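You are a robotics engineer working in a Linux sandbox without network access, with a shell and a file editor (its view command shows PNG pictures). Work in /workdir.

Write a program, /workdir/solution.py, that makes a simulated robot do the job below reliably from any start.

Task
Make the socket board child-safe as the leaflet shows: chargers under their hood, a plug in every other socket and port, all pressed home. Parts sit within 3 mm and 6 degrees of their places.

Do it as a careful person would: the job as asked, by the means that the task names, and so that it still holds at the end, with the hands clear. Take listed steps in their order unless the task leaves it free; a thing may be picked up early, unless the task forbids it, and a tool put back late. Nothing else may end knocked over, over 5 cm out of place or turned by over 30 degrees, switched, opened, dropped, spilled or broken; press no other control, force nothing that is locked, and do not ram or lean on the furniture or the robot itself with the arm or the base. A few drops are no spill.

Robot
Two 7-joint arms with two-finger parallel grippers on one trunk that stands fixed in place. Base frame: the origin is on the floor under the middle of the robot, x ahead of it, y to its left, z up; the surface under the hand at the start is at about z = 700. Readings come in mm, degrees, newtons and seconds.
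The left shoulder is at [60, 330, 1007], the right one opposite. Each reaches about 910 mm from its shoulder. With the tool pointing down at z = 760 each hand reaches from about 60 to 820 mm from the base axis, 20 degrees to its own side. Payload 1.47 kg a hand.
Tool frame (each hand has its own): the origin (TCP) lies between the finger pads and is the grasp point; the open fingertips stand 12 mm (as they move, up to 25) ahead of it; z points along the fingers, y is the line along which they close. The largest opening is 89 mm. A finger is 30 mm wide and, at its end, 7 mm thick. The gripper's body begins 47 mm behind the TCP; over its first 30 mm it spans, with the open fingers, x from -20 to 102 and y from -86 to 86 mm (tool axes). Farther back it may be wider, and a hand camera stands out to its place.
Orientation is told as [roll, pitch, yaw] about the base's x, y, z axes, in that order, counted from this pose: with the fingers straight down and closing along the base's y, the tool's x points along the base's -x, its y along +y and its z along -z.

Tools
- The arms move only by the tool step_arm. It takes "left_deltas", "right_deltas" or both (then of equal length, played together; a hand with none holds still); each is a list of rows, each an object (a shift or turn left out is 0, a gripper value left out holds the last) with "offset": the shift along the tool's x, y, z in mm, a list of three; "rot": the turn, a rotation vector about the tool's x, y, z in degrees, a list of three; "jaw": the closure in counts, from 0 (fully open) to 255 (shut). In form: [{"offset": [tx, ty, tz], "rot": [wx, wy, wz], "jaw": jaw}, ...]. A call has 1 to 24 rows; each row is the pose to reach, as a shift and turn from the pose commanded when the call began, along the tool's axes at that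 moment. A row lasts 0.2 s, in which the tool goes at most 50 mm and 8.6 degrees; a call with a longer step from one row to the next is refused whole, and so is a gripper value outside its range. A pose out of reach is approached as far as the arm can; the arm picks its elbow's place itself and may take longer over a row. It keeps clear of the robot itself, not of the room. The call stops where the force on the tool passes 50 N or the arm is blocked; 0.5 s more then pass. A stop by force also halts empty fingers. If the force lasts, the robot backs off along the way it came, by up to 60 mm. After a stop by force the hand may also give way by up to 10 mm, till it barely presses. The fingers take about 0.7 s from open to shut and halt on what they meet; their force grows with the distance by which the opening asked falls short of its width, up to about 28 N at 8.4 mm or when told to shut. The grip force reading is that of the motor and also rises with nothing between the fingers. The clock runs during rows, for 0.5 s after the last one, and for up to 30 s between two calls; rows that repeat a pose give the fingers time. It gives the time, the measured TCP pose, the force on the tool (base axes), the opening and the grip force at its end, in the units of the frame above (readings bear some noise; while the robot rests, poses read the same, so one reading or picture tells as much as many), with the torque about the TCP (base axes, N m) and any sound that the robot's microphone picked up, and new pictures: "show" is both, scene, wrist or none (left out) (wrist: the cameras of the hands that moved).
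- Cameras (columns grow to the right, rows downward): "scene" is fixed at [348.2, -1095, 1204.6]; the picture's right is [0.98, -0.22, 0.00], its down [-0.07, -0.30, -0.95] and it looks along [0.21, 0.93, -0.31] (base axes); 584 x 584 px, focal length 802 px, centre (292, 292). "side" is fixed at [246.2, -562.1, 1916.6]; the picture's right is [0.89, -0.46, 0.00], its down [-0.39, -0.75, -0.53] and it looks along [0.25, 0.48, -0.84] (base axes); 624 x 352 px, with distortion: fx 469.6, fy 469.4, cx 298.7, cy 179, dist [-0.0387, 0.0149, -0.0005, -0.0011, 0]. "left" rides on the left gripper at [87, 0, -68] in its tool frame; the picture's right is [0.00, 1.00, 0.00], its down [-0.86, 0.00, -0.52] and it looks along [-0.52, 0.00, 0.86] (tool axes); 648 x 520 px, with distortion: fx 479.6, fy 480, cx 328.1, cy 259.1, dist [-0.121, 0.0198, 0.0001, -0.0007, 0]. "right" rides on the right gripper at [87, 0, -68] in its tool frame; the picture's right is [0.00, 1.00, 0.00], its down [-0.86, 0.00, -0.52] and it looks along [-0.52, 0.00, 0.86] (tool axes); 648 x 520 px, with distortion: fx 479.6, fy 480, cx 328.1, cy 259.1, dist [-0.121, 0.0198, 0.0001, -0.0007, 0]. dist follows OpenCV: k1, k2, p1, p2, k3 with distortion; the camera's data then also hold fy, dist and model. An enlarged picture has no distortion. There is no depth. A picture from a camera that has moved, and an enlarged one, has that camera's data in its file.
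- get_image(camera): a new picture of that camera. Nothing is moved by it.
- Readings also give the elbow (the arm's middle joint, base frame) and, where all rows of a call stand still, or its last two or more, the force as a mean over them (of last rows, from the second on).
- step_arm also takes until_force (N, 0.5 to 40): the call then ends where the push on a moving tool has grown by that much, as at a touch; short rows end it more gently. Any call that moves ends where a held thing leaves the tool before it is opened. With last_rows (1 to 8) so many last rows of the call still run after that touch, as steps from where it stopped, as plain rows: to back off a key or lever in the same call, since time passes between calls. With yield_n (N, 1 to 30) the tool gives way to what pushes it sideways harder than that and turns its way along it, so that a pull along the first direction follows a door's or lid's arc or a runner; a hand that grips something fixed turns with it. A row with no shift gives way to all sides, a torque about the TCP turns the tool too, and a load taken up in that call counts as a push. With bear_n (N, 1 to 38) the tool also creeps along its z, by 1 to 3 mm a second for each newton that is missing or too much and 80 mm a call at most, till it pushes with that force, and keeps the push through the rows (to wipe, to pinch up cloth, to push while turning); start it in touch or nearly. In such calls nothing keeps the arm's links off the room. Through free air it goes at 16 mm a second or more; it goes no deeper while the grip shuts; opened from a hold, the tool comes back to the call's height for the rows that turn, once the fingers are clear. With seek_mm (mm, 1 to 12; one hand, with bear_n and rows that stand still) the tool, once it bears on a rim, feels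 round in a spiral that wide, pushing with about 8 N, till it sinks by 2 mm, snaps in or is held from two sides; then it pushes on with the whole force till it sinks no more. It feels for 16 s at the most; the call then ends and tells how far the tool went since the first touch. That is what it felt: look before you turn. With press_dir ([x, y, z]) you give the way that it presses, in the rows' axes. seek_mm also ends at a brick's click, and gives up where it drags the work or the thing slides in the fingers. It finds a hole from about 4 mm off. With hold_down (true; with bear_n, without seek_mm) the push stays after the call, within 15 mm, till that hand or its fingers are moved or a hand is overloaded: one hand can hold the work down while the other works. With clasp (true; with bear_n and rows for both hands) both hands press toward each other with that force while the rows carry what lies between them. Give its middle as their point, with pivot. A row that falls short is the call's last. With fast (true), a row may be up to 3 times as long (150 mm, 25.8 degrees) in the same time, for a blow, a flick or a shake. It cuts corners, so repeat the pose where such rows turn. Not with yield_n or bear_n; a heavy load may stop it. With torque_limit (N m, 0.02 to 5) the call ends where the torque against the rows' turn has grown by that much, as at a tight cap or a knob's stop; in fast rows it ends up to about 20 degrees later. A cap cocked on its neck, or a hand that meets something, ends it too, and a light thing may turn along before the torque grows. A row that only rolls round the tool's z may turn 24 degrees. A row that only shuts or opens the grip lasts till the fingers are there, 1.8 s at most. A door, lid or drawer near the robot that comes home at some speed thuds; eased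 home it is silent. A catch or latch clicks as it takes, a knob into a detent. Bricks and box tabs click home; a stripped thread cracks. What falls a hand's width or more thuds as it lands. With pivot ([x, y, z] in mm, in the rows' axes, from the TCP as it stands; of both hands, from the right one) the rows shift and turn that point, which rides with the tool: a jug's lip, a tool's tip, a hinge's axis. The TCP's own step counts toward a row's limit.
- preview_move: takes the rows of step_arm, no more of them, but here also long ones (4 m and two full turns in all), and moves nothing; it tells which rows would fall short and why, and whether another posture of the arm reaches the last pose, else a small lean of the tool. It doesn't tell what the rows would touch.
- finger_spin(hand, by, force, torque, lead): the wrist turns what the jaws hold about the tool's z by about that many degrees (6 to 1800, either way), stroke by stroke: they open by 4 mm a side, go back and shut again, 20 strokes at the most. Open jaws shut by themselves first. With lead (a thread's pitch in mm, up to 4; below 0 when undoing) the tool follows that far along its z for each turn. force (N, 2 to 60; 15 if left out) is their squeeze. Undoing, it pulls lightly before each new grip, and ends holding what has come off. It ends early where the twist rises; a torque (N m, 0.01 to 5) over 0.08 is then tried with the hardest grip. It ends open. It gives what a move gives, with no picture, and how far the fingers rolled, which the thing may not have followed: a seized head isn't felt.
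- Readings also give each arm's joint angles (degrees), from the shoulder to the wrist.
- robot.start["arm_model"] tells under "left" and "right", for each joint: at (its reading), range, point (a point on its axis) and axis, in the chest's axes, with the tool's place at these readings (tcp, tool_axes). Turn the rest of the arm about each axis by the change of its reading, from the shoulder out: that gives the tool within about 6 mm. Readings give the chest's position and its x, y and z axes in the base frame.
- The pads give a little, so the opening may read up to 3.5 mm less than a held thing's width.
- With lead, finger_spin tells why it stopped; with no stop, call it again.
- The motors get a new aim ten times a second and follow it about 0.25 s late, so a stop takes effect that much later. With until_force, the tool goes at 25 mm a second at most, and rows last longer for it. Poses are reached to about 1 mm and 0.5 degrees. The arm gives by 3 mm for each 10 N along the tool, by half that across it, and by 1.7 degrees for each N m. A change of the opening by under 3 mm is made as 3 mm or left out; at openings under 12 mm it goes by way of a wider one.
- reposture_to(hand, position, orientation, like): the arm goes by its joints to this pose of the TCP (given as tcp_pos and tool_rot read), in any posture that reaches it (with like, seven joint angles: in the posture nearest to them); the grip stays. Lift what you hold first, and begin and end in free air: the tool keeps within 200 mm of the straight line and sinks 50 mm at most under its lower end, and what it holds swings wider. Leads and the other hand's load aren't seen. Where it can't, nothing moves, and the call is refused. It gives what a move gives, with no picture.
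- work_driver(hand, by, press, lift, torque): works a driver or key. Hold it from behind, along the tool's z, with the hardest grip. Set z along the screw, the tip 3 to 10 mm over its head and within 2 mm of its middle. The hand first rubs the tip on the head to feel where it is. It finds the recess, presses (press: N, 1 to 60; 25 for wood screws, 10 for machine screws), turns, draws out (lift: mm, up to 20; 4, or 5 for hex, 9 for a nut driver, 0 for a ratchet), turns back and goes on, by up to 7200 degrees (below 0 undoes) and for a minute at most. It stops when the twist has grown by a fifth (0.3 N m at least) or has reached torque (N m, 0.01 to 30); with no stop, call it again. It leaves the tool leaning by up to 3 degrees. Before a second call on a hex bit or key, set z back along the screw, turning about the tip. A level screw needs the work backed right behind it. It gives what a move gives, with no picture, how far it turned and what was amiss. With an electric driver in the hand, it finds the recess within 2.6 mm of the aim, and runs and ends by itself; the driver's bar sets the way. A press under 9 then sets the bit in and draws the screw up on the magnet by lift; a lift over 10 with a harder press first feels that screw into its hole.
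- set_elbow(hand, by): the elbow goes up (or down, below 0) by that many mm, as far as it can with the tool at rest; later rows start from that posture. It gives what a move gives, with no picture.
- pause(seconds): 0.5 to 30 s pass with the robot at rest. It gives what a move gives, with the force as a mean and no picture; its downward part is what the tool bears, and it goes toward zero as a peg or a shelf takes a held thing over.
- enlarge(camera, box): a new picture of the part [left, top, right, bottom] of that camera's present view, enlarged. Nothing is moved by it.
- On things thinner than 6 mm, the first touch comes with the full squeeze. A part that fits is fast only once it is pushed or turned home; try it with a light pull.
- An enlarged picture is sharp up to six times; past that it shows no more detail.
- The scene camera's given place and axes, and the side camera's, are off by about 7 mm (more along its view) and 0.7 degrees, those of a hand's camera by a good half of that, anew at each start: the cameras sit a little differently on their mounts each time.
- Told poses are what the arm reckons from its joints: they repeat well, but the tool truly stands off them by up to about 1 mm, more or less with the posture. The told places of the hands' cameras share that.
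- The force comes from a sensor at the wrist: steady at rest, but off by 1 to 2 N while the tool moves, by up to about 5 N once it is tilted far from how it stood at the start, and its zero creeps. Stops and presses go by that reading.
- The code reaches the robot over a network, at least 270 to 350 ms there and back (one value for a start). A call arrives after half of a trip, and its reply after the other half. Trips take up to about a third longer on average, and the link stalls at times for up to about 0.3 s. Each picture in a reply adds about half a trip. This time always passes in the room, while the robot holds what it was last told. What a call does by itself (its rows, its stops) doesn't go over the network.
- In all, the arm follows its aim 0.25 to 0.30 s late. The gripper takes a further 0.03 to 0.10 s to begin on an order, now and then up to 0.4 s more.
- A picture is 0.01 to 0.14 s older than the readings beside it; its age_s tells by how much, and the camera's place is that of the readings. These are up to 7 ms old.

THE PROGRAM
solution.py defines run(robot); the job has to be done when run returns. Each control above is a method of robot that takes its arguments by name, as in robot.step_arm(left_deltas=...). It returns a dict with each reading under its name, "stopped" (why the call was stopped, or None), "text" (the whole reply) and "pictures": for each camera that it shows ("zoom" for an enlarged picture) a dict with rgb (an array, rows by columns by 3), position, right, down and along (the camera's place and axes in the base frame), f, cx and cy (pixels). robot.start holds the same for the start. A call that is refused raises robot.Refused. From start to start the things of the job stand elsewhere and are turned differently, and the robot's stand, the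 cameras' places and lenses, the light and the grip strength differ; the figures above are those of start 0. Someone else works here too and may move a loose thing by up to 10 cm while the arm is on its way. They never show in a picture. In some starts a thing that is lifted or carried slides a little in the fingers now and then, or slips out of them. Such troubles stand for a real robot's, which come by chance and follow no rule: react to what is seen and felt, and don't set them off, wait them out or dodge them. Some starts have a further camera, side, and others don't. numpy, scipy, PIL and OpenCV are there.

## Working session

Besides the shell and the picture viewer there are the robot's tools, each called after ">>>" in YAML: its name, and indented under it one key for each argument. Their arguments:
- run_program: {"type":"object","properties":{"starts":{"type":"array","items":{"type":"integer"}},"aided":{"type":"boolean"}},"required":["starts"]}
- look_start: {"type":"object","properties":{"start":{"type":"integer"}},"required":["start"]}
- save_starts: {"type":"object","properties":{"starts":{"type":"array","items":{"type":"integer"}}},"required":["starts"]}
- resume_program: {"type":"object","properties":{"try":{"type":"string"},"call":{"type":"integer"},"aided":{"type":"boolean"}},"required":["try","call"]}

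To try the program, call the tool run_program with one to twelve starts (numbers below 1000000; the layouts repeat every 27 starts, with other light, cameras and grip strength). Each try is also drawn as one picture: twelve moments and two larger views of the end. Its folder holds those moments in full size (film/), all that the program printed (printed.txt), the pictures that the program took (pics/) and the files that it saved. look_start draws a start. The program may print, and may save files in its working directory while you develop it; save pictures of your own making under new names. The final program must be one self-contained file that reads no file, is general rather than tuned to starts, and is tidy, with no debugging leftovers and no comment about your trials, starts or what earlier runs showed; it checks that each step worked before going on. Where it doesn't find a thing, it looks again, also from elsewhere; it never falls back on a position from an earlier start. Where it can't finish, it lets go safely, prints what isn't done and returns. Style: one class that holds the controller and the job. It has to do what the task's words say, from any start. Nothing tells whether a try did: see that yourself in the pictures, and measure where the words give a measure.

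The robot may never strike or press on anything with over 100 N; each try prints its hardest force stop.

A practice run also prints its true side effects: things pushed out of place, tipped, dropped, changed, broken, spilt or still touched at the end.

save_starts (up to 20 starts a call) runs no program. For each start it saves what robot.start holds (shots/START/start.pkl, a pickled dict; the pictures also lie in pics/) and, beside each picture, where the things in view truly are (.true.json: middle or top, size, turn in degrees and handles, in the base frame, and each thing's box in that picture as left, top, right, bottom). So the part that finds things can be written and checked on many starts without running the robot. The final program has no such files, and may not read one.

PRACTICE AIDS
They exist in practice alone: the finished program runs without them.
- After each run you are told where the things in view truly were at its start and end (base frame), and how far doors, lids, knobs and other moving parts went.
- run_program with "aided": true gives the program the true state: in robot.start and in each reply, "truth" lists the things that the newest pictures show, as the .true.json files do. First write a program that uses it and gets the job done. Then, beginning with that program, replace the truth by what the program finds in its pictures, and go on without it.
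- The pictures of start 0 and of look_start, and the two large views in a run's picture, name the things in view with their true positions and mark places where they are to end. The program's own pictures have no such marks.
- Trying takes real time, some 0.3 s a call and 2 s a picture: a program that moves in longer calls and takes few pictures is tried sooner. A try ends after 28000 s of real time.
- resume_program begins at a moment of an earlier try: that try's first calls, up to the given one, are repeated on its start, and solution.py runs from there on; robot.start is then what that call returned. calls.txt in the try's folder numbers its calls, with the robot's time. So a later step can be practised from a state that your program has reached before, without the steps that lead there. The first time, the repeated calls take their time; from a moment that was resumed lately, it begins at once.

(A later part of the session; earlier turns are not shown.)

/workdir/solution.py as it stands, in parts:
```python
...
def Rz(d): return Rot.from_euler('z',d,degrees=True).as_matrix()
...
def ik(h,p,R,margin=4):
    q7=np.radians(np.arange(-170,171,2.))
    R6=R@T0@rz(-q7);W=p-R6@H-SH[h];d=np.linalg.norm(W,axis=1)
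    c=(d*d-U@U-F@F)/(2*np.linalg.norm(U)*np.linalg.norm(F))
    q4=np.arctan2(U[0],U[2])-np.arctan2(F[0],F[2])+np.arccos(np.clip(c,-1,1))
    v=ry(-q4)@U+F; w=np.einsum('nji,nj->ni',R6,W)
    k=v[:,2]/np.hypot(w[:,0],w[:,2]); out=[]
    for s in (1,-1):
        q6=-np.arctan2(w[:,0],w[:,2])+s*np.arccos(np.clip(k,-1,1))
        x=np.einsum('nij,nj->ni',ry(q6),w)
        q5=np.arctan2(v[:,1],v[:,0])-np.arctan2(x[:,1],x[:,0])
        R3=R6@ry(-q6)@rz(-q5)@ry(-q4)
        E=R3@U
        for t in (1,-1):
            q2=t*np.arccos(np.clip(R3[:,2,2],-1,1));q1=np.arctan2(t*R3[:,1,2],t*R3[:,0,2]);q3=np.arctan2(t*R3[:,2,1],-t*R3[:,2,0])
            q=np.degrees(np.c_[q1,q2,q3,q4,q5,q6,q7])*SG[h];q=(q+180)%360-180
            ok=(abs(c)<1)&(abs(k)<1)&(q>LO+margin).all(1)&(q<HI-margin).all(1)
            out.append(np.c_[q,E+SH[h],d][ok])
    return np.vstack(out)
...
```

```bash
cd /workdir
mkdir -p src; cat > src/a_geometry.py <<'E'
"""Makes the socket board child-safe: safety plugs, port plugs, chargers, then the hood.

Lengths are in mm, forces in N; poses are 4 x 4 matrices in the base frame unless named otherwise.
"""
import itertools
from functools import lru_cache
from types import SimpleNamespace

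import cv2
import numpy as np
from scipy.spatial import ConvexHull
from scipy.spatial.transform import Rotation

# ---------------------------------------------------------------- poses

UP = np.array([0.0, 0.0, 1.0])
FINGERS_DOWN = np.diag([-1.0, 1.0, -1.0])


def unit(v):
    return v / (np.linalg.norm(v, axis=-1, keepdims=True) + 1e-12)


def wrap(degrees):
    return (degrees + 180.0) % 360.0 - 180.0


def turn(rotvec):
    """Rotation matrices of rotation vectors given in degrees."""
    return Rotation.from_rotvec(np.array(rotvec, float), degrees=True).as_matrix()


def rotvec_of(rotation):
    return Rotation.from_matrix(rotation).as_rotvec(degrees=True)


def about(axis, degrees):
    """Rotation matrices about the coordinate axis with this index."""
    angle = np.radians(degrees)
    i, j = (axis + 1) % 3, (axis + 2) % 3
    out = np.zeros(np.shape(angle) + (3, 3))
    out[..., axis, axis] = 1.0
    out[..., i, i] = out[..., j, j] = np.cos(angle)
    out[..., j, i] = np.sin(angle)
    out[..., i, j] = -np.sin(angle)
    return out


def pose(position=(0, 0, 0), rotation=np.eye(3)):
    position = np.asarray(position, float)
    out = np.zeros(np.broadcast_shapes(position.shape[:-1], rotation.shape[:-2]) + (4, 4))
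    out[..., :3, :3], out[..., :3, 3], out[..., 3, 3] = rotation, position, 1.0
    return out


def inverse(frame):
    rotation = np.swapaxes(frame[..., :3, :3], -1, -2)
    return pose(-np.einsum("...ij,...j->...i", rotation, frame[..., :3, 3]), rotation)


def apply(frame, points):
    """Points (n, 3) carried by one pose, or by each of many."""
    return np.asarray(points, float) @ np.swapaxes(frame[..., :3, :3], -1, -2) + frame[..., None, :3, 3]


def shifted(frame, offset):
    out = frame.copy()
    out[..., :3, 3] += offset
    return out


def apart(a, b):
    """Distance and angle between two poses."""
    return np.linalg.norm(a[:3, 3] - b[:3, 3]), np.linalg.norm(rotvec_of(a[:3, :3].T @ b[:3, :3]))


def angle_between(a, b):
    return np.degrees(np.arccos(np.clip(np.sum(unit(a) * unit(b), -1), -1.0, 1.0)))


def swing(start, end):
    """Rotation vector of the shortest turn from one direction to another."""
    axis = np.cross(start, end)
    if np.linalg.norm(axis) < 1e-9:
        axis = np.cross(start, [1.0, 0.0, 0.0])
    return unit(axis) * angle_between(start, end)


def lattice(*axes):
    return np.stack(np.meshgrid(*axes, indexing="ij"), -1).reshape(-1, len(axes)).astype(float)


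# ---------------------------------------------------------------- the arm

UPPER_ARM = np.array([52.5, 0.0, 293.0])
FOREARM = np.array([-77.5, 0.0, 342.5])
WRIST_TO_TCP = np.array([-76.0, 0.0, 246.8])
FLANGE = np.diag([-1.0, -1.0, 1.0])
EASY_STRETCH, FULL_STRETCH = 615.0, 646.5
JOINT_GIVE = np.array([1.2, 1.2, 2.0, 2.0, 3.0, 9.0, 9.0]) * 1e-6


def arm_of(start, hand):
    """Shoulder, joint signs and joint ranges of one arm."""
    model = start["arm_model"][hand]
    side = np.sign(model["axis"][0][2])
    return SimpleNamespace(shoulder=np.add(start["chest position"], model["point"][0]),
                           signs=np.array([side, 1, side, 1, side, 1, side]), ranges=np.array(model["range"]))


def chain(arm, joints):
    """Axis and place of each joint, and the tool's pose."""
    links = {2: UPPER_ARM, 3: FOREARM, 5: WRIST_TO_TCP}
    rotation, place, axes, places = np.eye(3), arm.shoulder, [], []
    for i, angle in enumerate(np.asarray(joints) * arm.signs):
        axis = 1 if i % 2 else 2
        axes.append(rotation[:, axis])
        places.append(place)
        rotation = rotation @ about(axis, angle)
        if i in links:
            place = place + rotation @ links[i]
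    return np.array(axes), np.array(places), pose(place, rotation @ FLANGE)


def compliance(arm, joints):
    """How the tool's aim and its place part under a load: (mm, rad) for each (N, N mm)."""
    axes, places, tool = chain(arm, joints)
    jacobian = np.hstack([np.cross(axes, tool[:3, 3] - places), axes])
    return jacobian.T @ (JOINT_GIVE[:, None] * jacobian)


def stretch(arm, tools):
    """Least distance from shoulder to wrist that these tool poses need."""
    axis = tools[..., :3, 2]
    flange = tools[..., :3, 3] - WRIST_TO_TCP[2] * axis - arm.shoulder
    along = np.sum(flange * axis, -1)
    across = np.sqrt(np.maximum(np.sum(flange * flange, -1) - along ** 2, 0.0))
    return np.hypot(across + WRIST_TO_TCP[0], along)


def posture(arm, tool, near=None):
    """The easiest elbow-up joint angles for a tool pose and their cost, or None if there are none."""
    q7 = np.arange(-168.0, 169.0, 3.0)
    hand = tool[:3, :3] @ FLANGE @ about(2, -q7)
    wrist = tool[:3, 3] - hand @ WRIST_TO_TCP - arm.shoulder
    span = np.linalg.norm(wrist, axis=1)
    upper, fore = np.linalg.norm(UPPER_ARM), np.linalg.norm(FOREARM)
    bend = np.arccos(np.clip((span ** 2 - upper ** 2 - fore ** 2) / (2 * upper * fore), -1, 1))
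    q4 = np.degrees(bend) + angle_between(UPPER_ARM, FOREARM)
    in_forearm = about(1, -q4) @ UPPER_ARM + FOREARM
    in_hand = np.einsum("nji,nj->ni", hand, wrist)
    ratio = in_forearm[:, 2] / np.hypot(in_hand[:, 0], in_hand[:, 2])
    best = None
    for wrist_side, shoulder_side in itertools.product((1, -1), repeat=2):
        q6 = wrap(np.degrees(wrist_side * np.arccos(np.clip(ratio, -1, 1))
                             - np.arctan2(in_hand[:, 0], in_hand[:, 2])))
        bent = np.einsum("nij,nj->ni", about(1, q6), in_hand)
        q5 = wrap(np.degrees(np.arctan2(0.0, in_forearm[:, 0]) - np.arctan2(bent[:, 1], bent[:, 0])))
        top = hand @ about(1, -q6) @ about(2, -q5) @ about(1, -q4)
        q1 = np.degrees(np.arctan2(shoulder_side * top[:, 1, 2], shoulder_side * top[:, 0, 2]))
        q2 = shoulder_side * np.degrees(np.arccos(np.clip(top[:, 2, 2], -1, 1)))
        q3 = np.degrees(np.arctan2(shoulder_side * top[:, 2, 1], -shoulder_side * top[:, 2, 0]))
        joints = np.stack([q1, q2, q3, q4, q5, q6, q7], 1) * arm.signs
        free = ((joints > arm.ranges[:, 0] + 5) & (joints < arm.ranges[:, 1] - 5)).all(1)
        normal = top[:, :, 1]
        lean = angle_between(normal, np.cross(UP, wrist))
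        cost = ((lean / 30) ** 2 + (q5 / 70) ** 2 + (q3 / 120) ** 2 + (np.maximum(abs(q7) - 145, 0) / 15) ** 2
                + np.maximum(span - EASY_STRETCH, 0) / 10 + np.maximum(q6 - 120, 0) / 15)
        cost[~free | (span > FULL_STRETCH) | (abs(ratio) > 1) | (lean > 60) | (abs(q5) > 115)] = np.inf
        rank = cost if near is None else cost + (abs(joints[:, 6] - near[6]) / 60) ** 2
        i = np.argmin(rank)
        if np.isfinite(cost[i]) and (best is None or rank[i] < best.rank):
            best = SimpleNamespace(joints=joints[i], cost=cost[i], rank=rank[i])
    return best


def lean_and_spin(rotation):
    """A tool's orientation as a lean from straight down, after a spin about the vertical."""
    lean = swing(-UP, rotation[:, 2])
    upright = turn(-lean) @ rotation @ FINGERS_DOWN
    return lean, np.degrees(np.arctan2(upright[1, 0], upright[0, 0]))


def tool_rotation(lean, spin):
    return turn(lean) @ about(2, spin) @ FINGERS_DOWN


# ---------------------------------------------------------------- the gripper

FULL_GAP = 88.8
FINGER_HALF, FINGER_THICK, PAD_LENGTH = 15.3, 7.0, 38.0
CAMERA_MOUNT = pose([87.0, 0.0, -68.0], about(1, -31.14) @ about(2, 90.0))


def tip_reach(gap):
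    """How far the fingertips stand ahead of the TCP."""
    return np.sqrt(55.0 ** 2 - (gap / 2 - 8.5) ** 2) - 29.6


def finger_boxes(gap):
    """Opposite corners of the pads, their backs and the knuckles, in the tool frame."""
    tip, inner = tip_reach(gap), gap / 2
    one = np.array([[[-FINGER_HALF, inner, tip - 40], [FINGER_HALF, inner + FINGER_THICK, tip]],
                    [[-8.5, inner + FINGER_THICK, tip - 40], [8.5, inner + 14, tip - 8.5]],
                    [[-14.0, inner + 1, tip - 62], [14.0, inner + 21, tip - 40]]])
    return np.concatenate([one, one * [1, -1, 1]])


def box_corners(low, high):
    return lattice(*zip(low, high))


def box_edges(low, high, step):
    """Points along the edges of a box."""
    ticks = [np.linspace(a, b, int(np.ceil(abs(b - a) / step)) + 1) for a, b in zip(low, high)]
    points = lattice(*ticks)
    return points[(np.isclose(points, low) | np.isclose(points, high)).sum(1) >= 2]


@lru_cache(maxsize=None)
def finger_points(gap):
    """Outline of the front ends of both fingers."""
    boxes = finger_boxes(gap)[[0, 1, 3, 4]]
    return np.vstack([box_edges(*box, 7.7 if i % 2 else 5.2) for i, box in enumerate(boxes)])


@lru_cache(maxsize=None)
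def body_points(gap):
    """Outline of the knuckles, the gripper's body, its camera and the wrist."""
    tip, inner = tip_reach(gap), gap / 2
    knuckles = [box_edges(*box, 15.0) for box in finger_boxes(gap)[[2, 5]]]
    links = lattice([-7, 7], [-0.39 * gap - 52, 0.39 * gap + 52], [tip - 66, tip - 82])
    housing = [box_edges([-25, -51, -60], [25, 51, -46], 17.0), box_edges([-37, -48, -153], [37, 48, -125], 30.0),
               box_edges([-57, -18, -119], [-30, 18, -82], 13.0)]
    camera = apply(CAMERA_MOUNT, box_edges([-20, -15, -27], [20, 15, 0], 14.0))
    rings = [apply(pose([0, 0, z], about(2, np.arange(0, 360, 45))), [[40, 0, 0]])[:, 0] for z in (-180, -230, -285)]
    return np.vstack(knuckles + [links, [[0, inner + 33, tip - 55], [0, -inner - 33, tip - 55]]]
                     + housing + [camera] + rings)


E
cat > src/b_shapes.py <<'E'
# ---------------------------------------------------------------- the things of the job

def block(size, centre, corner=0.0, edge=0.0):
    """A convex piece: a box with rounded upright corners and rounded rims."""
    half = np.array(size) / 2
    points = []
    for quarter, arc, rim, side in lattice(range(4), np.linspace(0, 90, 5), (0, 45, 90), (-1, 1)):
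        heading, rim = np.radians(quarter * 90 + arc), np.radians(rim)
        middle = np.radians(quarter * 90 + 45)
        flat = np.sign([np.cos(middle), np.sin(middle)]) * (half[:2] - corner)
        flat += (corner - edge + edge * np.cos(rim)) * np.array([np.cos(heading), np.sin(heading)])
        points.append([*flat, side * (half[2] - edge + edge * np.sin(rim))])
    return SimpleNamespace(frame=pose(centre), half=half, round=corner, pin=False,
                           points=np.unique(np.round(points, 4), axis=0) + centre)


def blade(size, x, y, yaw=0.0, taper=(0.35, 0.8, 2.0)):
    """A convex piece: a flat pin with a tapered tip that hangs under the seating plane."""
    half = np.array(size) / 2
    frame = pose([x, y, -half[2]], about(2, yaw))
    shank = box_corners(-half + [0, 0, taper[2]], half)
    tip = box_corners(-half + [taper[0], taper[1], 0], half * [1, 1, -1] - [taper[0], taper[1], 0])
    return SimpleNamespace(frame=frame, half=half, round=0.0, pin=True, points=apply(frame, np.vstack([shank, tip])))


def rectangle(x, y, z, width, height, corner, step=4.0):
    """Points and outward normals along the straight sides of a level, rounded rectangle."""
    half, points, normals = (width / 2, height / 2), [], []
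    for axis, sign in itertools.product((0, 1), (-1, 1)):
        run = half[1 - axis] - corner
        for along in np.linspace(-run, run, max(3, int(2 * run / step) + 1)):
            point, normal = np.array([x, y, z], float), np.zeros(3)
            point[axis] += sign * half[axis]
            point[1 - axis] += along
            normal[axis] = sign
            points.append(point)
            normals.append(normal)
    return np.array(points), np.array(normals)


def resting_ways(pieces, middle):
    """The ways a part can lie on a level surface: its rotation, its height and how far it may rock."""
    points = np.vstack([piece.points for piece in pieces])
    ways = []
    for plane in np.unique(np.round(ConvexHull(points).equations, 3), axis=0):
        rotation = turn(swing(unit(plane[:3]), -UP))
        placed = (points - middle) @ rotation.T
        depth = -placed[:, 2].min()
        feet = cv2.convexHull(placed[placed[:, 2] < 0.25 - depth, :2].astype(np.float32))
        margin = cv2.pointPolygonTest(feet, (0.0, 0.0), True) if len(feet) > 2 else -1.0
        if margin > 1.0:
            ways.append(SimpleNamespace(rotation=rotation, height=depth - (rotation @ middle)[2],
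                                        rock=np.degrees(np.arctan2(margin, depth)), depth=depth))
    kept = []
    for way in sorted(ways, key=lambda way: (round(way.depth, 1), -way.rock)):
        if all(angle_between(way.rotation[2], other.rotation[2]) > 12 for other in kept):
            kept.append(way)
    return kept


def part(name, pieces, seats, grips, entry, press, keyed=False, mark=None, outline=None):
    """A kind of part. Its frame lies where it meets the board, with z up when it is seated.

    grips lists (piece, closing axis, whether it can be pressed home so); entry is the height at which it
    begins to engage, press the force that seats it.
    """
    volumes = [np.prod(piece.half) for piece in pieces]
    middle = np.average([piece.frame[:3, 3] for piece in pieces], axis=0, weights=volumes)
    points = np.vstack([piece.points for piece in pieces])
    return SimpleNamespace(name=name, pieces=pieces, seats=[pose(seat) for seat in seats], grips=grips, entry=entry,
                           press=press, mark=mark, outline=outline, middle=middle, points=points,
                           radius=np.linalg.norm(points - middle, axis=1).max(), top=points[:, 2].max(),
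                           twins=[pose()] if keyed else [pose(), pose(rotation=about(2, 180))],
                           ways=resting_ways(pieces, middle))


STRIP_Y, STRIP_SIZE, BOARD_HEIGHT, PAD_HEIGHT = 44.0, (399.0, 56.0), 42.0, 8.0

THREE_PIN = part(
    "three-pin plug",
    [block((24, 12, 14), (0, 0, 10), 2.0, 2.0), block((36, 36, 3), (0, 0, 1.5), 6.0, 1.0),
     blade((1.5, 6.3, 17), 0, 6.1), blade((1.5, 6.3, 17), -6.8, -6.15, -30), blade((1.5, 6.3, 17), 6.8, -6.15, 30)],
    seats=[(-160 + 56 * i, STRIP_Y, 0) for i in range(6)],
    grips=[(0, 1, True), (0, 0, True), (1, 0, False), (1, 1, False)], entry=17.0, press=23.0, keyed=True,
    mark=np.array([[-4.0, 9.0, 3.1], [4.0, 9.0, 3.1], [0.0, 16.0, 3.1]]))
TWO_PIN = part(
    "two-pin plug",
    [block((20, 12, 14), (0, 0, 10), 2.0, 2.0), block((30, 22, 3), (0, 0, 1.5), 6.0, 1.0),
     blade((1.5, 6.3, 16), -6.3, 0), blade((1.5, 6.3, 16), 6.3, 0)],
    seats=[(-40 + 42 * i, -STRIP_Y, 0) for i in range(3)],
    grips=[(0, 1, True), (0, 0, True), (1, 0, False), (1, 1, False)], entry=16.0, press=23.0)
PORT_PLUG = part(
    "port plug",
    [block((13, 18, 15), (0, 0, 7.5), 2.0, 2.0), blade((4.5, 12, 9), 0, 0, taper=(0.5, 0.5, 1.0))],
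    seats=[(88 + 30 * i, -STRIP_Y, 0) for i in range(4)],
    grips=[(0, 1, True), (0, 0, True), (0, 2, False)], entry=9.0, press=17.0)
CHARGER = part(
    "charger",
    [block((28, 34, 40), (0, 0, 20), 4.0, 4.0), blade((1.5, 6.3, 16), -6.3, 0), blade((1.5, 6.3, 16), 6.3, 0)],
    seats=[(-170 + 39 * i, -STRIP_Y, PAD_HEIGHT) for i in range(3)],
    grips=[(0, 1, True), (0, 0, True)], entry=16.0, press=23.0, outline=rectangle(0, 0, 40.1, 13, 5.6, 0.6, 1.5))
HOOD = part(
    "hood",
    [block((40, 12, 14), (0, 0, 61), 2.0, 2.0), block((128, 48, 54), (0, 0, 27), 0.5, 0.5)],
    seats=[(-132, -STRIP_Y, 0)],
    grips=[(0, 1, True), (0, 0, True), (1, 1, True), (1, 2, False)], entry=PAD_HEIGHT, press=28.0)
LEAFLET_ORDER = (THREE_PIN, TWO_PIN, PORT_PLUG, CHARGER, HOOD)

BOARD_PIECES = [block((*STRIP_SIZE, 30), (0, STRIP_Y, -15)), block((*STRIP_SIZE, 30), (0, -STRIP_Y, -15)),
                block((123, 43, PAD_HEIGHT), (-132, -STRIP_Y, PAD_HEIGHT / 2)), block((24, 26, 8), (172, STRIP_Y, 4)),
                block((432, 202, 22), (1, 11, -31)), block((50, 34, 30), (-122, 92, -15))]


def board_lines():
    """The printed outlines round the sockets (dark or light lines) and the strips' rims (shade 0)."""
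    printed = [(THREE_PIN, 39.7, 39.7, 8, -1), (TWO_PIN, 32.3, 26.7, 6, -1), (PORT_PLUG, 15.2, 22.8, 4, -1),
               (CHARGER, 32.2, 35.8, 7, 1)]
    runs = [(*rectangle(*seat[:3, 3], width, height, corner), shade)
            for kind, width, height, corner, shade in printed for seat in kind.seats]
    runs += [(*rectangle(0, y, 0, *STRIP_SIZE, 4, 7.0), 0) for y in (STRIP_Y, -STRIP_Y)]
    return SimpleNamespace(points=np.vstack([run[0] for run in runs]), normals=np.vstack([run[1] for run in runs]),
                           shade=np.concatenate([np.full(len(run[0]), run[2]) for run in runs]))


BOARD_LINES = board_lines()


E
cat > dev/build.py <<'E'
import sys,glob
src=''.join(open(f).read() for f in sorted(glob.glob('/workdir/src/*.py')))
open('/workdir/dev/sol.py','w').write(src)
for h in sys.argv[1:]: src+='\n\n'+open('/workdir/dev/hook_%s.py'%h).read()
open('/workdir/solution.py','w').write(src)
print(len(src.splitlines()),'lines')
E
python3 dev/build.py; cd dev; python3 - <<'E'
import time;t=time.time()
from sol import *
print(time.time()-t)
np.set_printoptions(suppress=True,precision=2,linewidth=200)
for k in LEAFLET_ORDER:
    print(k.name,k.middle,k.radius)
    for w in k.ways: print('   up',w.rotation[2],'tilt %.0f h %.1f rock %.0f'%(angle_between(w.rotation[2],UP),w.height,w.rock))
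import pickle
d=pickle.load(open('../shots/0/start.pkl','rb'))
for h in ('left','right'):
    arm=arm_of(d,h);T=chain(arm,d[h+'_joint angles'])[2];print(T[:3,3],(T@CAMERA_MOUNT)[:3].T,d['pictures'][h]['position'],d['pictures'][h]['down'])
    t=time.time();print(posture(arm,T),time.time()-t)
print(len(finger_points(20)),len(body_points(20)),len(BOARD_LINES.points))
E
```

```text
367 lines
0.7952406406402588
three-pin plug [ 0.   -0.12  5.01] 24.806625705710324
   up [ 0.    0.74 -0.67] tilt 132 h 15.0 rock 23
   up [-0.   -0.74 -0.67] tilt 132 h 15.0 rock 23
   up [-0.  0. -1.] tilt 180 h 17.0 rock 18
   up [ 0.91  0.   -0.42] tilt 115 h 17.2 rock 20
   up [-0.91  0.   -0.42] tilt 115 h 17.2 rock 20
   up [-0.    0.88  0.47] tilt 62 h 15.5 rock 16
   up [ 0.88 -0.    0.48] tilt 62 h 15.4 rock 16
   up [-0.88  0.    0.48] tilt 62 h 15.4 rock 16
   up [-0.   -0.88  0.47] tilt 62 h 15.5 rock 16
   up [ 0.63 -0.3   0.71] tilt 44 h 15.0 rock 7
   up [-0.63 -0.3   0.71] tilt 44 h 15.0 rock 7
   up [0. 0. 1.] tilt 0 h 17.0 rock 11
two-pin plug [0.   0.   6.05] 23.167361014115357
   up [ 0.    0.93 -0.36] tilt 111 h 11.0 rock 41
   up [ 0.   -0.93 -0.36] tilt 111 h 11.0 rock 41
   up [-0.  0. -1.] tilt 180 h 17.0 rock 20
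   up [ 0.93  0.   -0.36] tilt 111 h 14.7 rock 21
   up [-0.93  0.   -0.36] tilt 111 h 14.7 rock 21
   up [0.9  0.   0.44] tilt 64 h 13.1 rock 8
   up [-0.9   0.    0.44] tilt 64 h 13.1 rock 8
   up [0. 0. 1.] tilt 0 h 16.0 rock 6
port plug [0.   0.   6.04] 16.109945988476916
   up [ 1. -0.  0.] tilt 90 h 6.5 rock 32
   up [-1.  0.  0.] tilt 90 h 6.5 rock 32
   up [-0.  0. -1.] tilt 180 h 15.0 rock 27
   up [0. 1. 0.] tilt 90 h 9.0 rock 24
   up [-0. -1.  0.] tilt 90 h 9.0 rock 24
   up [0. 0. 1.] tilt 0 h 9.0 rock 7
charger [ 0.    0.   19.78] 36.47708712346191
   up [ 1. -0.  0.] tilt 90 h 14.0 rock 43
   up [-1.  0.  0.] tilt 90 h 14.0 rock 43
   up [0. 1. 0.] tilt 90 h 17.0 rock 30
   up [-0. -1.  0.] tilt 90 h 17.0 rock 30
   up [-0.  0. -1.] tilt 180 h 40.0 rock 26
   up [0. 0. 1.] tilt 0 h 16.0 rock 4
hood [ 0.    0.   27.67] 73.42262731336201
   up [0. 1. 0.] tilt 90 h 24.0 rock 47
   up [ 0. -1.  0.] tilt 90 h 24.0 rock 47
   up [0. 0. 1.] tilt 0 h 0.0 rock 41
   up [-0.    0.59 -0.81] tilt 144 h 57.5 rock 7
   up [-0.   -0.59 -0.81] tilt 144 h 57.5 rock 7
   up [-0.  0. -1.] tilt 180 h 68.0 rock 6
   up [1. 0. 0.] tilt 90 h 64.0 rock 20
   up [-1.  0.  0.] tilt 90 h 64.0 rock 20
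[493.87 191.03 980.79] [[  -0.      1.     -0.  ]
 [   0.86    0.      0.52]
 [   0.52   -0.     -0.86]
 [ 406.77  191.03 1048.66]] [ 407.3  191.5 1048.2] [ 0.86 -0.    0.52]
namespace(joints=array([  93.54,  -11.23,  -71.73,  118.05,  -11.67,   65.85, -153.  ]), cost=np.float64(0.8387032659272917), rank=np.float64(0.8387032659272917)) 0.002010822296142578
[ 428.84 -173.44 1070.23] [[  -0.      1.      0.  ]
 [   0.85    0.      0.52]
 [   0.52    0.     -0.85]
 [ 341.69 -173.67 1138.05]] [ 342.6 -173.6 1137.5] [0.85 0.   0.52]
namespace(joints=array([  54.25,  -17.39,  -26.54,  115.75,   -7.84,   79.88, -150.  ]), cost=np.float64(0.2981174707320533), rank=np.float64(0.2981174707320533)) 0.0018763542175292969
184 198 578
```

```bash
cd /workdir; ls -la . src dev runs; cat src/a_geometry.py
```

```text
.:
total 56
drwxr-xr-x  8 agent agent  4096 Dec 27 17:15 .
drwxr-xr-x 22 root  root   4096 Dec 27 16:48 ..
drwxr-xr-x  2 agent agent  4096 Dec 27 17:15 dev
drwxr-xr-x  2 agent agent  4096 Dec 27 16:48 pics
drwxr-xr-x  9 agent agent  4096 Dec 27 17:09 runs
drwxr-xr-x 30 agent agent  4096 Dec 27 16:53 shots
-rw-r--r--  1 agent agent 16779 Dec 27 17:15 solution.py
drwxr-xr-x  2 agent agent  4096 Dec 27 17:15 src
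drwxr-xr-x  3 agent agent  4096 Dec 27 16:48 start0

dev:
total 5540
drwxr-xr-x 2 agent agent    4096 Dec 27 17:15 .
drwxr-xr-x 8 agent agent    4096 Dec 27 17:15 ..
-rw-r--r-- 1 agent agent    4751 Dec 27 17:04 ba.pkl
-rw-r--r-- 1 agent agent    4396 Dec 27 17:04 ba.py
-rw-r--r-- 1 agent agent    3479 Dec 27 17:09 base.py
-rw-r--r-- 1 agent agent     292 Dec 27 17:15 build.py
-rw-r--r-- 1 agent agent    1238 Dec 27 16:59 grid.py
-rw-r--r-- 1 agent agent    1998 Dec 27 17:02 kin.py
-rw-r--r-- 1 agent agent 3609354 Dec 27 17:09 m1.png
-rw-r--r-- 1 agent agent 1984680 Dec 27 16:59 m2.png
-rw-r--r-- 1 agent agent     677 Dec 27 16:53 mont.py
-rw-r--r-- 1 agent agent    1098 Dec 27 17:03 rect.py
-rw-r--r-- 1 agent agent    1577 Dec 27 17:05 rect2.py
-rw-r--r-- 1 agent agent   16779 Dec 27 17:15 sol.py

runs:
total 36
drwxr-xr-x 9 agent agent 4096 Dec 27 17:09 .
drwxr-xr-x 8 agent agent 4096 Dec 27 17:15 ..
drwxr-xr-x 4 agent agent 4096 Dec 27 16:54 003_start0
drwxr-xr-x 4 agent agent 4096 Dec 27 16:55 004_start0
drwxr-xr-x 4 agent agent 4096 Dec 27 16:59 005_start0
drwxr-xr-x 4 agent agent 4096 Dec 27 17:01 006_start0
drwxr-xr-x 4 agent agent 4096 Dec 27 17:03 007_start0
drwxr-xr-x 4 agent agent 4096 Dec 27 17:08 008_start0
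drwxr-xr-x 4 agent agent 4096 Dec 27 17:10 009_start7

src:
total 28
drwxr-xr-x 2 agent agent 4096 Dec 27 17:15 .
drwxr-xr-x 8 agent agent 4096 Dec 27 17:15 ..
-rw-r--r-- 1 agent agent 9685 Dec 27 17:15 a_geometry.py
-rw-r--r-- 1 agent agent 7094 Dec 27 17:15 b_shapes.py
"""Makes the socket board child-safe: safety plugs, port plugs, chargers, then the hood.

Lengths are in mm, forces in N; poses are 4 x 4 matrices in the base frame unless named otherwise.
"""
import itertools
from functools import lru_cache
from types import SimpleNamespace

import cv2
import numpy as np
from scipy.spatial import ConvexHull
from scipy.spatial.transform import Rotation

# ---------------------------------------------------------------- poses

UP = np.array([0.0, 0.0, 1.0])
FINGERS_DOWN = np.diag([-1.0, 1.0, -1.0])


def unit(v):
    return v / (np.linalg.norm(v, axis=-1, keepdims=True) + 1e-12)


def wrap(degrees):
    return (degrees + 180.0) % 360.0 - 180.0


def turn(rotvec):
    """Rotation matrices of rotation vectors given in degrees."""
    return Rotation.from_rotvec(np.array(rotvec, float), degrees=True).as_matrix()


def rotvec_of(rotation):
    return Rotation.from_matrix(rotation).as_rotvec(degrees=True)


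def about(axis, degrees):
    """Rotation matrices about the coordinate axis with this index."""
    angle = np.radians(degrees)
    i, j = (axis + 1) % 3, (axis + 2) % 3
    out = np.zeros(np.shape(angle) + (3, 3))
    out[..., axis, axis] = 1.0
    out[..., i, i] = out[..., j, j] = np.cos(angle)
    out[..., j, i] = np.sin(angle)
    out[..., i, j] = -np.sin(angle)
    return out


def pose(position=(0, 0, 0), rotation=np.eye(3)):
    position = np.asarray(position, float)
    out = np.zeros(np.broadcast_shapes(position.shape[:-1], rotation.shape[:-2]) + (4, 4))
    out[..., :3, :3], out[..., :3, 3], out[..., 3, 3] = rotation, position, 1.0
    return out


def inverse(frame):
    rotation = np.swapaxes(frame[..., :3, :3], -1, -2)
    return pose(-np.einsum("...ij,...j->...i", rotation, frame[..., :3, 3]), rotation)


def apply(frame, points):
    """Points (n, 3) carried by one pose, or by each of many."""
    return np.asarray(points, float) @ np.swapaxes(frame[..., :3, :3], -1, -2) + frame[..., None, :3, 3]


def shifted(frame, offset):
    out = frame.copy()
    out[..., :3, 3] += offset
    return out


def apart(a, b):
    """Distance and angle between two poses."""
    return np.linalg.norm(a[:3, 3] - b[:3, 3]), np.linalg.norm(rotvec_of(a[:3, :3].T @ b[:3, :3]))


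def angle_between(a, b):
    return np.degrees(np.arccos(np.clip(np.sum(unit(a) * unit(b), -1), -1.0, 1.0)))


def swing(start, end):
    """Rotation vector of the shortest turn from one direction to another."""
    axis = np.cross(start, end)
    if np.linalg.norm(axis) < 1e-9:
        axis = np.cross(start, [1.0, 0.0, 0.0])
    return unit(axis) * angle_between(start, end)


def lattice(*axes):
    return np.stack(np.meshgrid(*axes, indexing="ij"), -1).reshape(-1, len(axes)).astype(float)


# ---------------------------------------------------------------- the arm

UPPER_ARM = np.array([52.5, 0.0, 293.0])
FOREARM = np.array([-77.5, 0.0, 342.5])
WRIST_TO_TCP = np.array([-76.0, 0.0, 246.8])
FLANGE = np.diag([-1.0, -1.0, 1.0])
EASY_STRETCH, FULL_STRETCH = 615.0, 646.5
JOINT_GIVE = np.array([1.2, 1.2, 2.0, 2.0, 3.0, 9.0, 9.0]) * 1e-6


def arm_of(start, hand):
    """Shoulder, joint signs and joint ranges of one arm."""
    model = start["arm_model"][hand]
    side = np.sign(model["axis"][0][2])
    return SimpleNamespace(shoulder=np.add(start["chest position"], model["point"][0]),
                           signs=np.array([side, 1, side, 1, side, 1, side]), ranges=np.array(model["range"]))


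def chain(arm, joints):
    """Axis and place of each joint, and the tool's pose."""
    links = {2: UPPER_ARM, 3: FOREARM, 5: WRIST_TO_TCP}
    rotation, place, axes, places = np.eye(3), arm.shoulder, [], []
    for i, angle in enumerate(np.asarray(joints) * arm.signs):
        axis = 1 if i % 2 else 2
        axes.append(rotation[:, axis])
        places.append(place)
        rotation = rotation @ about(axis, angle)
        if i in links:
            place = place + rotation @ links[i]
    return np.array(axes), np.array(places), pose(place, rotation @ FLANGE)


def compliance(arm, joints):
    """How the tool's aim and its place part under a load: (mm, rad) for each (N, N mm)."""
    axes, places, tool = chain(arm, joints)
    jacobian = np.hstack([np.cross(axes, tool[:3, 3] - places), axes])
    return jacobian.T @ (JOINT_GIVE[:, None] * jacobian)


def stretch(arm, tools):
    """Least distance from shoulder to wrist that these tool poses need."""
    axis = tools[..., :3, 2]
    flange = tools[..., :3, 3] - WRIST_TO_TCP[2] * axis - arm.shoulder
    along = np.sum(flange * axis, -1)
    across = np.sqrt(np.maximum(np.sum(flange * flange, -1) - along ** 2, 0.0))
    return np.hypot(across + WRIST_TO_TCP[0], along)


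def posture(arm, tool, near=None):
    """The easiest elbow-up joint angles for a tool pose and their cost, or None if there are none."""
    q7 = np.arange(-168.0, 169.0, 3.0)
    hand = tool[:3, :3] @ FLANGE @ about(2, -q7)
    wrist = tool[:3, 3] - hand @ WRIST_TO_TCP - arm.shoulder
    span = np.linalg.norm(wrist, axis=1)
    upper, fore = np.linalg.norm(UPPER_ARM), np.linalg.norm(FOREARM)
    bend = np.arccos(np.clip((span ** 2 - upper ** 2 - fore ** 2) / (2 * upper * fore), -1, 1))
    q4 = np.degrees(bend) + angle_between(UPPER_ARM, FOREARM)
    in_forearm = about(1, -q4) @ UPPER_ARM + FOREARM
    in_hand = np.einsum("nji,nj->ni", hand, wrist)
    ratio = in_forearm[:, 2] / np.hypot(in_hand[:, 0], in_hand[:, 2])
    best = None
    for wrist_side, shoulder_side in itertools.product((1, -1), repeat=2):
        q6 = wrap(np.degrees(wrist_side * np.arccos(np.clip(ratio, -1, 1))
                             - np.arctan2(in_hand[:, 0], in_hand[:, 2])))
        bent = np.einsum("nij,nj->ni", about(1, q6), in_hand)
        q5 = wrap(np.degrees(np.arctan2(0.0, in_forearm[:, 0]) - np.arctan2(bent[:, 1], bent[:, 0])))
        top = hand @ about(1, -q6) @ about(2, -q5) @ about(1, -q4)
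        q1 = np.degrees(np.arctan2(shoulder_side * top[:, 1, 2], shoulder_side * top[:, 0, 2]))
        q2 = shoulder_side * np.degrees(np.arccos(np.clip(top[:, 2, 2], -1, 1)))
        q3 = np.degrees(np.arctan2(shoulder_side * top[:, 2, 1], -shoulder_side * top[:, 2, 0]))
        joints = np.stack([q1, q2, q3, q4, q5, q6, q7], 1) * arm.signs
        free = ((joints > arm.ranges[:, 0] + 5) & (joints < arm.ranges[:, 1] - 5)).all(1)
        normal = top[:, :, 1]
        lean = angle_between(normal, np.cross(UP, wrist))
        cost = ((lean / 30) ** 2 + (q5 / 70) ** 2 + (q3 / 120) ** 2 + (np.maximum(abs(q7) - 145, 0) / 15) ** 2
                + np.maximum(span - EASY_STRETCH, 0) / 10 + np.maximum(q6 - 120, 0) / 15)
        cost[~free | (span > FULL_STRETCH) | (abs(ratio) > 1) | (lean > 60) | (abs(q5) > 115)] = np.inf
        rank = cost if near is None else cost + (abs(joints[:, 6] - near[6]) / 60) ** 2
        i = np.argmin(rank)
        if np.isfinite(cost[i]) and (best is None or rank[i] < best.rank):
            best = SimpleNamespace(joints=joints[i], cost=cost[i], rank=rank[i])
    return best


def lean_and_spin(rotation):
    """A tool's orientation as a lean from straight down, after a spin about the vertical."""
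    lean = swing(-UP, rotation[:, 2])
    upright = turn(-lean) @ rotation @ FINGERS_DOWN
    return lean, np.degrees(np.arctan2(upright[1, 0], upright[0, 0]))


def tool_rotation(lean, spin):
    return turn(lean) @ about(2, spin) @ FINGERS_DOWN


# ---------------------------------------------------------------- the gripper

FULL_GAP = 88.8
FINGER_HALF, FINGER_THICK, PAD_LENGTH = 15.3, 7.0, 38.0
CAMERA_MOUNT = pose([87.0, 0.0, -68.0], about(1, -31.14) @ about(2, 90.0))


def tip_reach(gap):
    """How far the fingertips stand ahead of the TCP."""
    return np.sqrt(55.0 ** 2 - (gap / 2 - 8.5) ** 2) - 29.6


def finger_boxes(gap):
    """Opposite corners of the pads, their backs and the knuckles, in the tool frame."""
    tip, inner = tip_reach(gap), gap / 2
    one = np.array([[[-FINGER_HALF, inner, tip - 40], [FINGER_HALF, inner + FINGER_THICK, tip]],
                    [[-8.5, inner + FINGER_THICK, tip - 40], [8.5, inner + 14, tip - 8.5]],
                    [[-14.0, inner + 1, tip - 62], [14.0, inner + 21, tip - 40]]])
    return np.concatenate([one, one * [1, -1, 1]])


def box_corners(low, high):
    return lattice(*zip(low, high))


def box_edges(low, high, step):
    """Points along the edges of a box."""
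    ticks = [np.linspace(a, b, int(np.ceil(abs(b - a) / step)) + 1) for a, b in zip(low, high)]
    points = lattice(*ticks)
    return points[(np.isclose(points, low) | np.isclose(points, high)).sum(1) >= 2]


@lru_cache(maxsize=None)
def finger_points(gap):
    """Outline of the front ends of both fingers."""
    boxes = finger_boxes(gap)[[0, 1, 3, 4]]
    return np.vstack([box_edges(*box, 7.7 if i % 2 else 5.2) for i, box in enumerate(boxes)])


@lru_cache(maxsize=None)
def body_points(gap):
    """Outline of the knuckles, the gripper's body, its camera and the wrist."""
    tip, inner = tip_reach(gap), gap / 2
    knuckles = [box_edges(*box, 15.0) for box in finger_boxes(gap)[[2, 5]]]
    links = lattice([-7, 7], [-0.39 * gap - 52, 0.39 * gap + 52], [tip - 66, tip - 82])
    housing = [box_edges([-25, -51, -60], [25, 51, -46], 17.0), box_edges([-37, -48, -153], [37, 48, -125], 30.0),
               box_edges([-57, -18, -119], [-30, 18, -82], 13.0)]
    camera = apply(CAMERA_MOUNT, box_edges([-20, -15, -27], [20, 15, 0], 14.0))
    rings = [apply(pose([0, 0, z], about(2, np.arange(0, 360, 45))), [[40, 0, 0]])[:, 0] for z in (-180, -230, -285)]
    return np.vstack(knuckles + [links, [[0, inner + 33, tip - 55], [0, -inner - 33, tip - 55]]]
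                     + housing + [camera] + rings)
```

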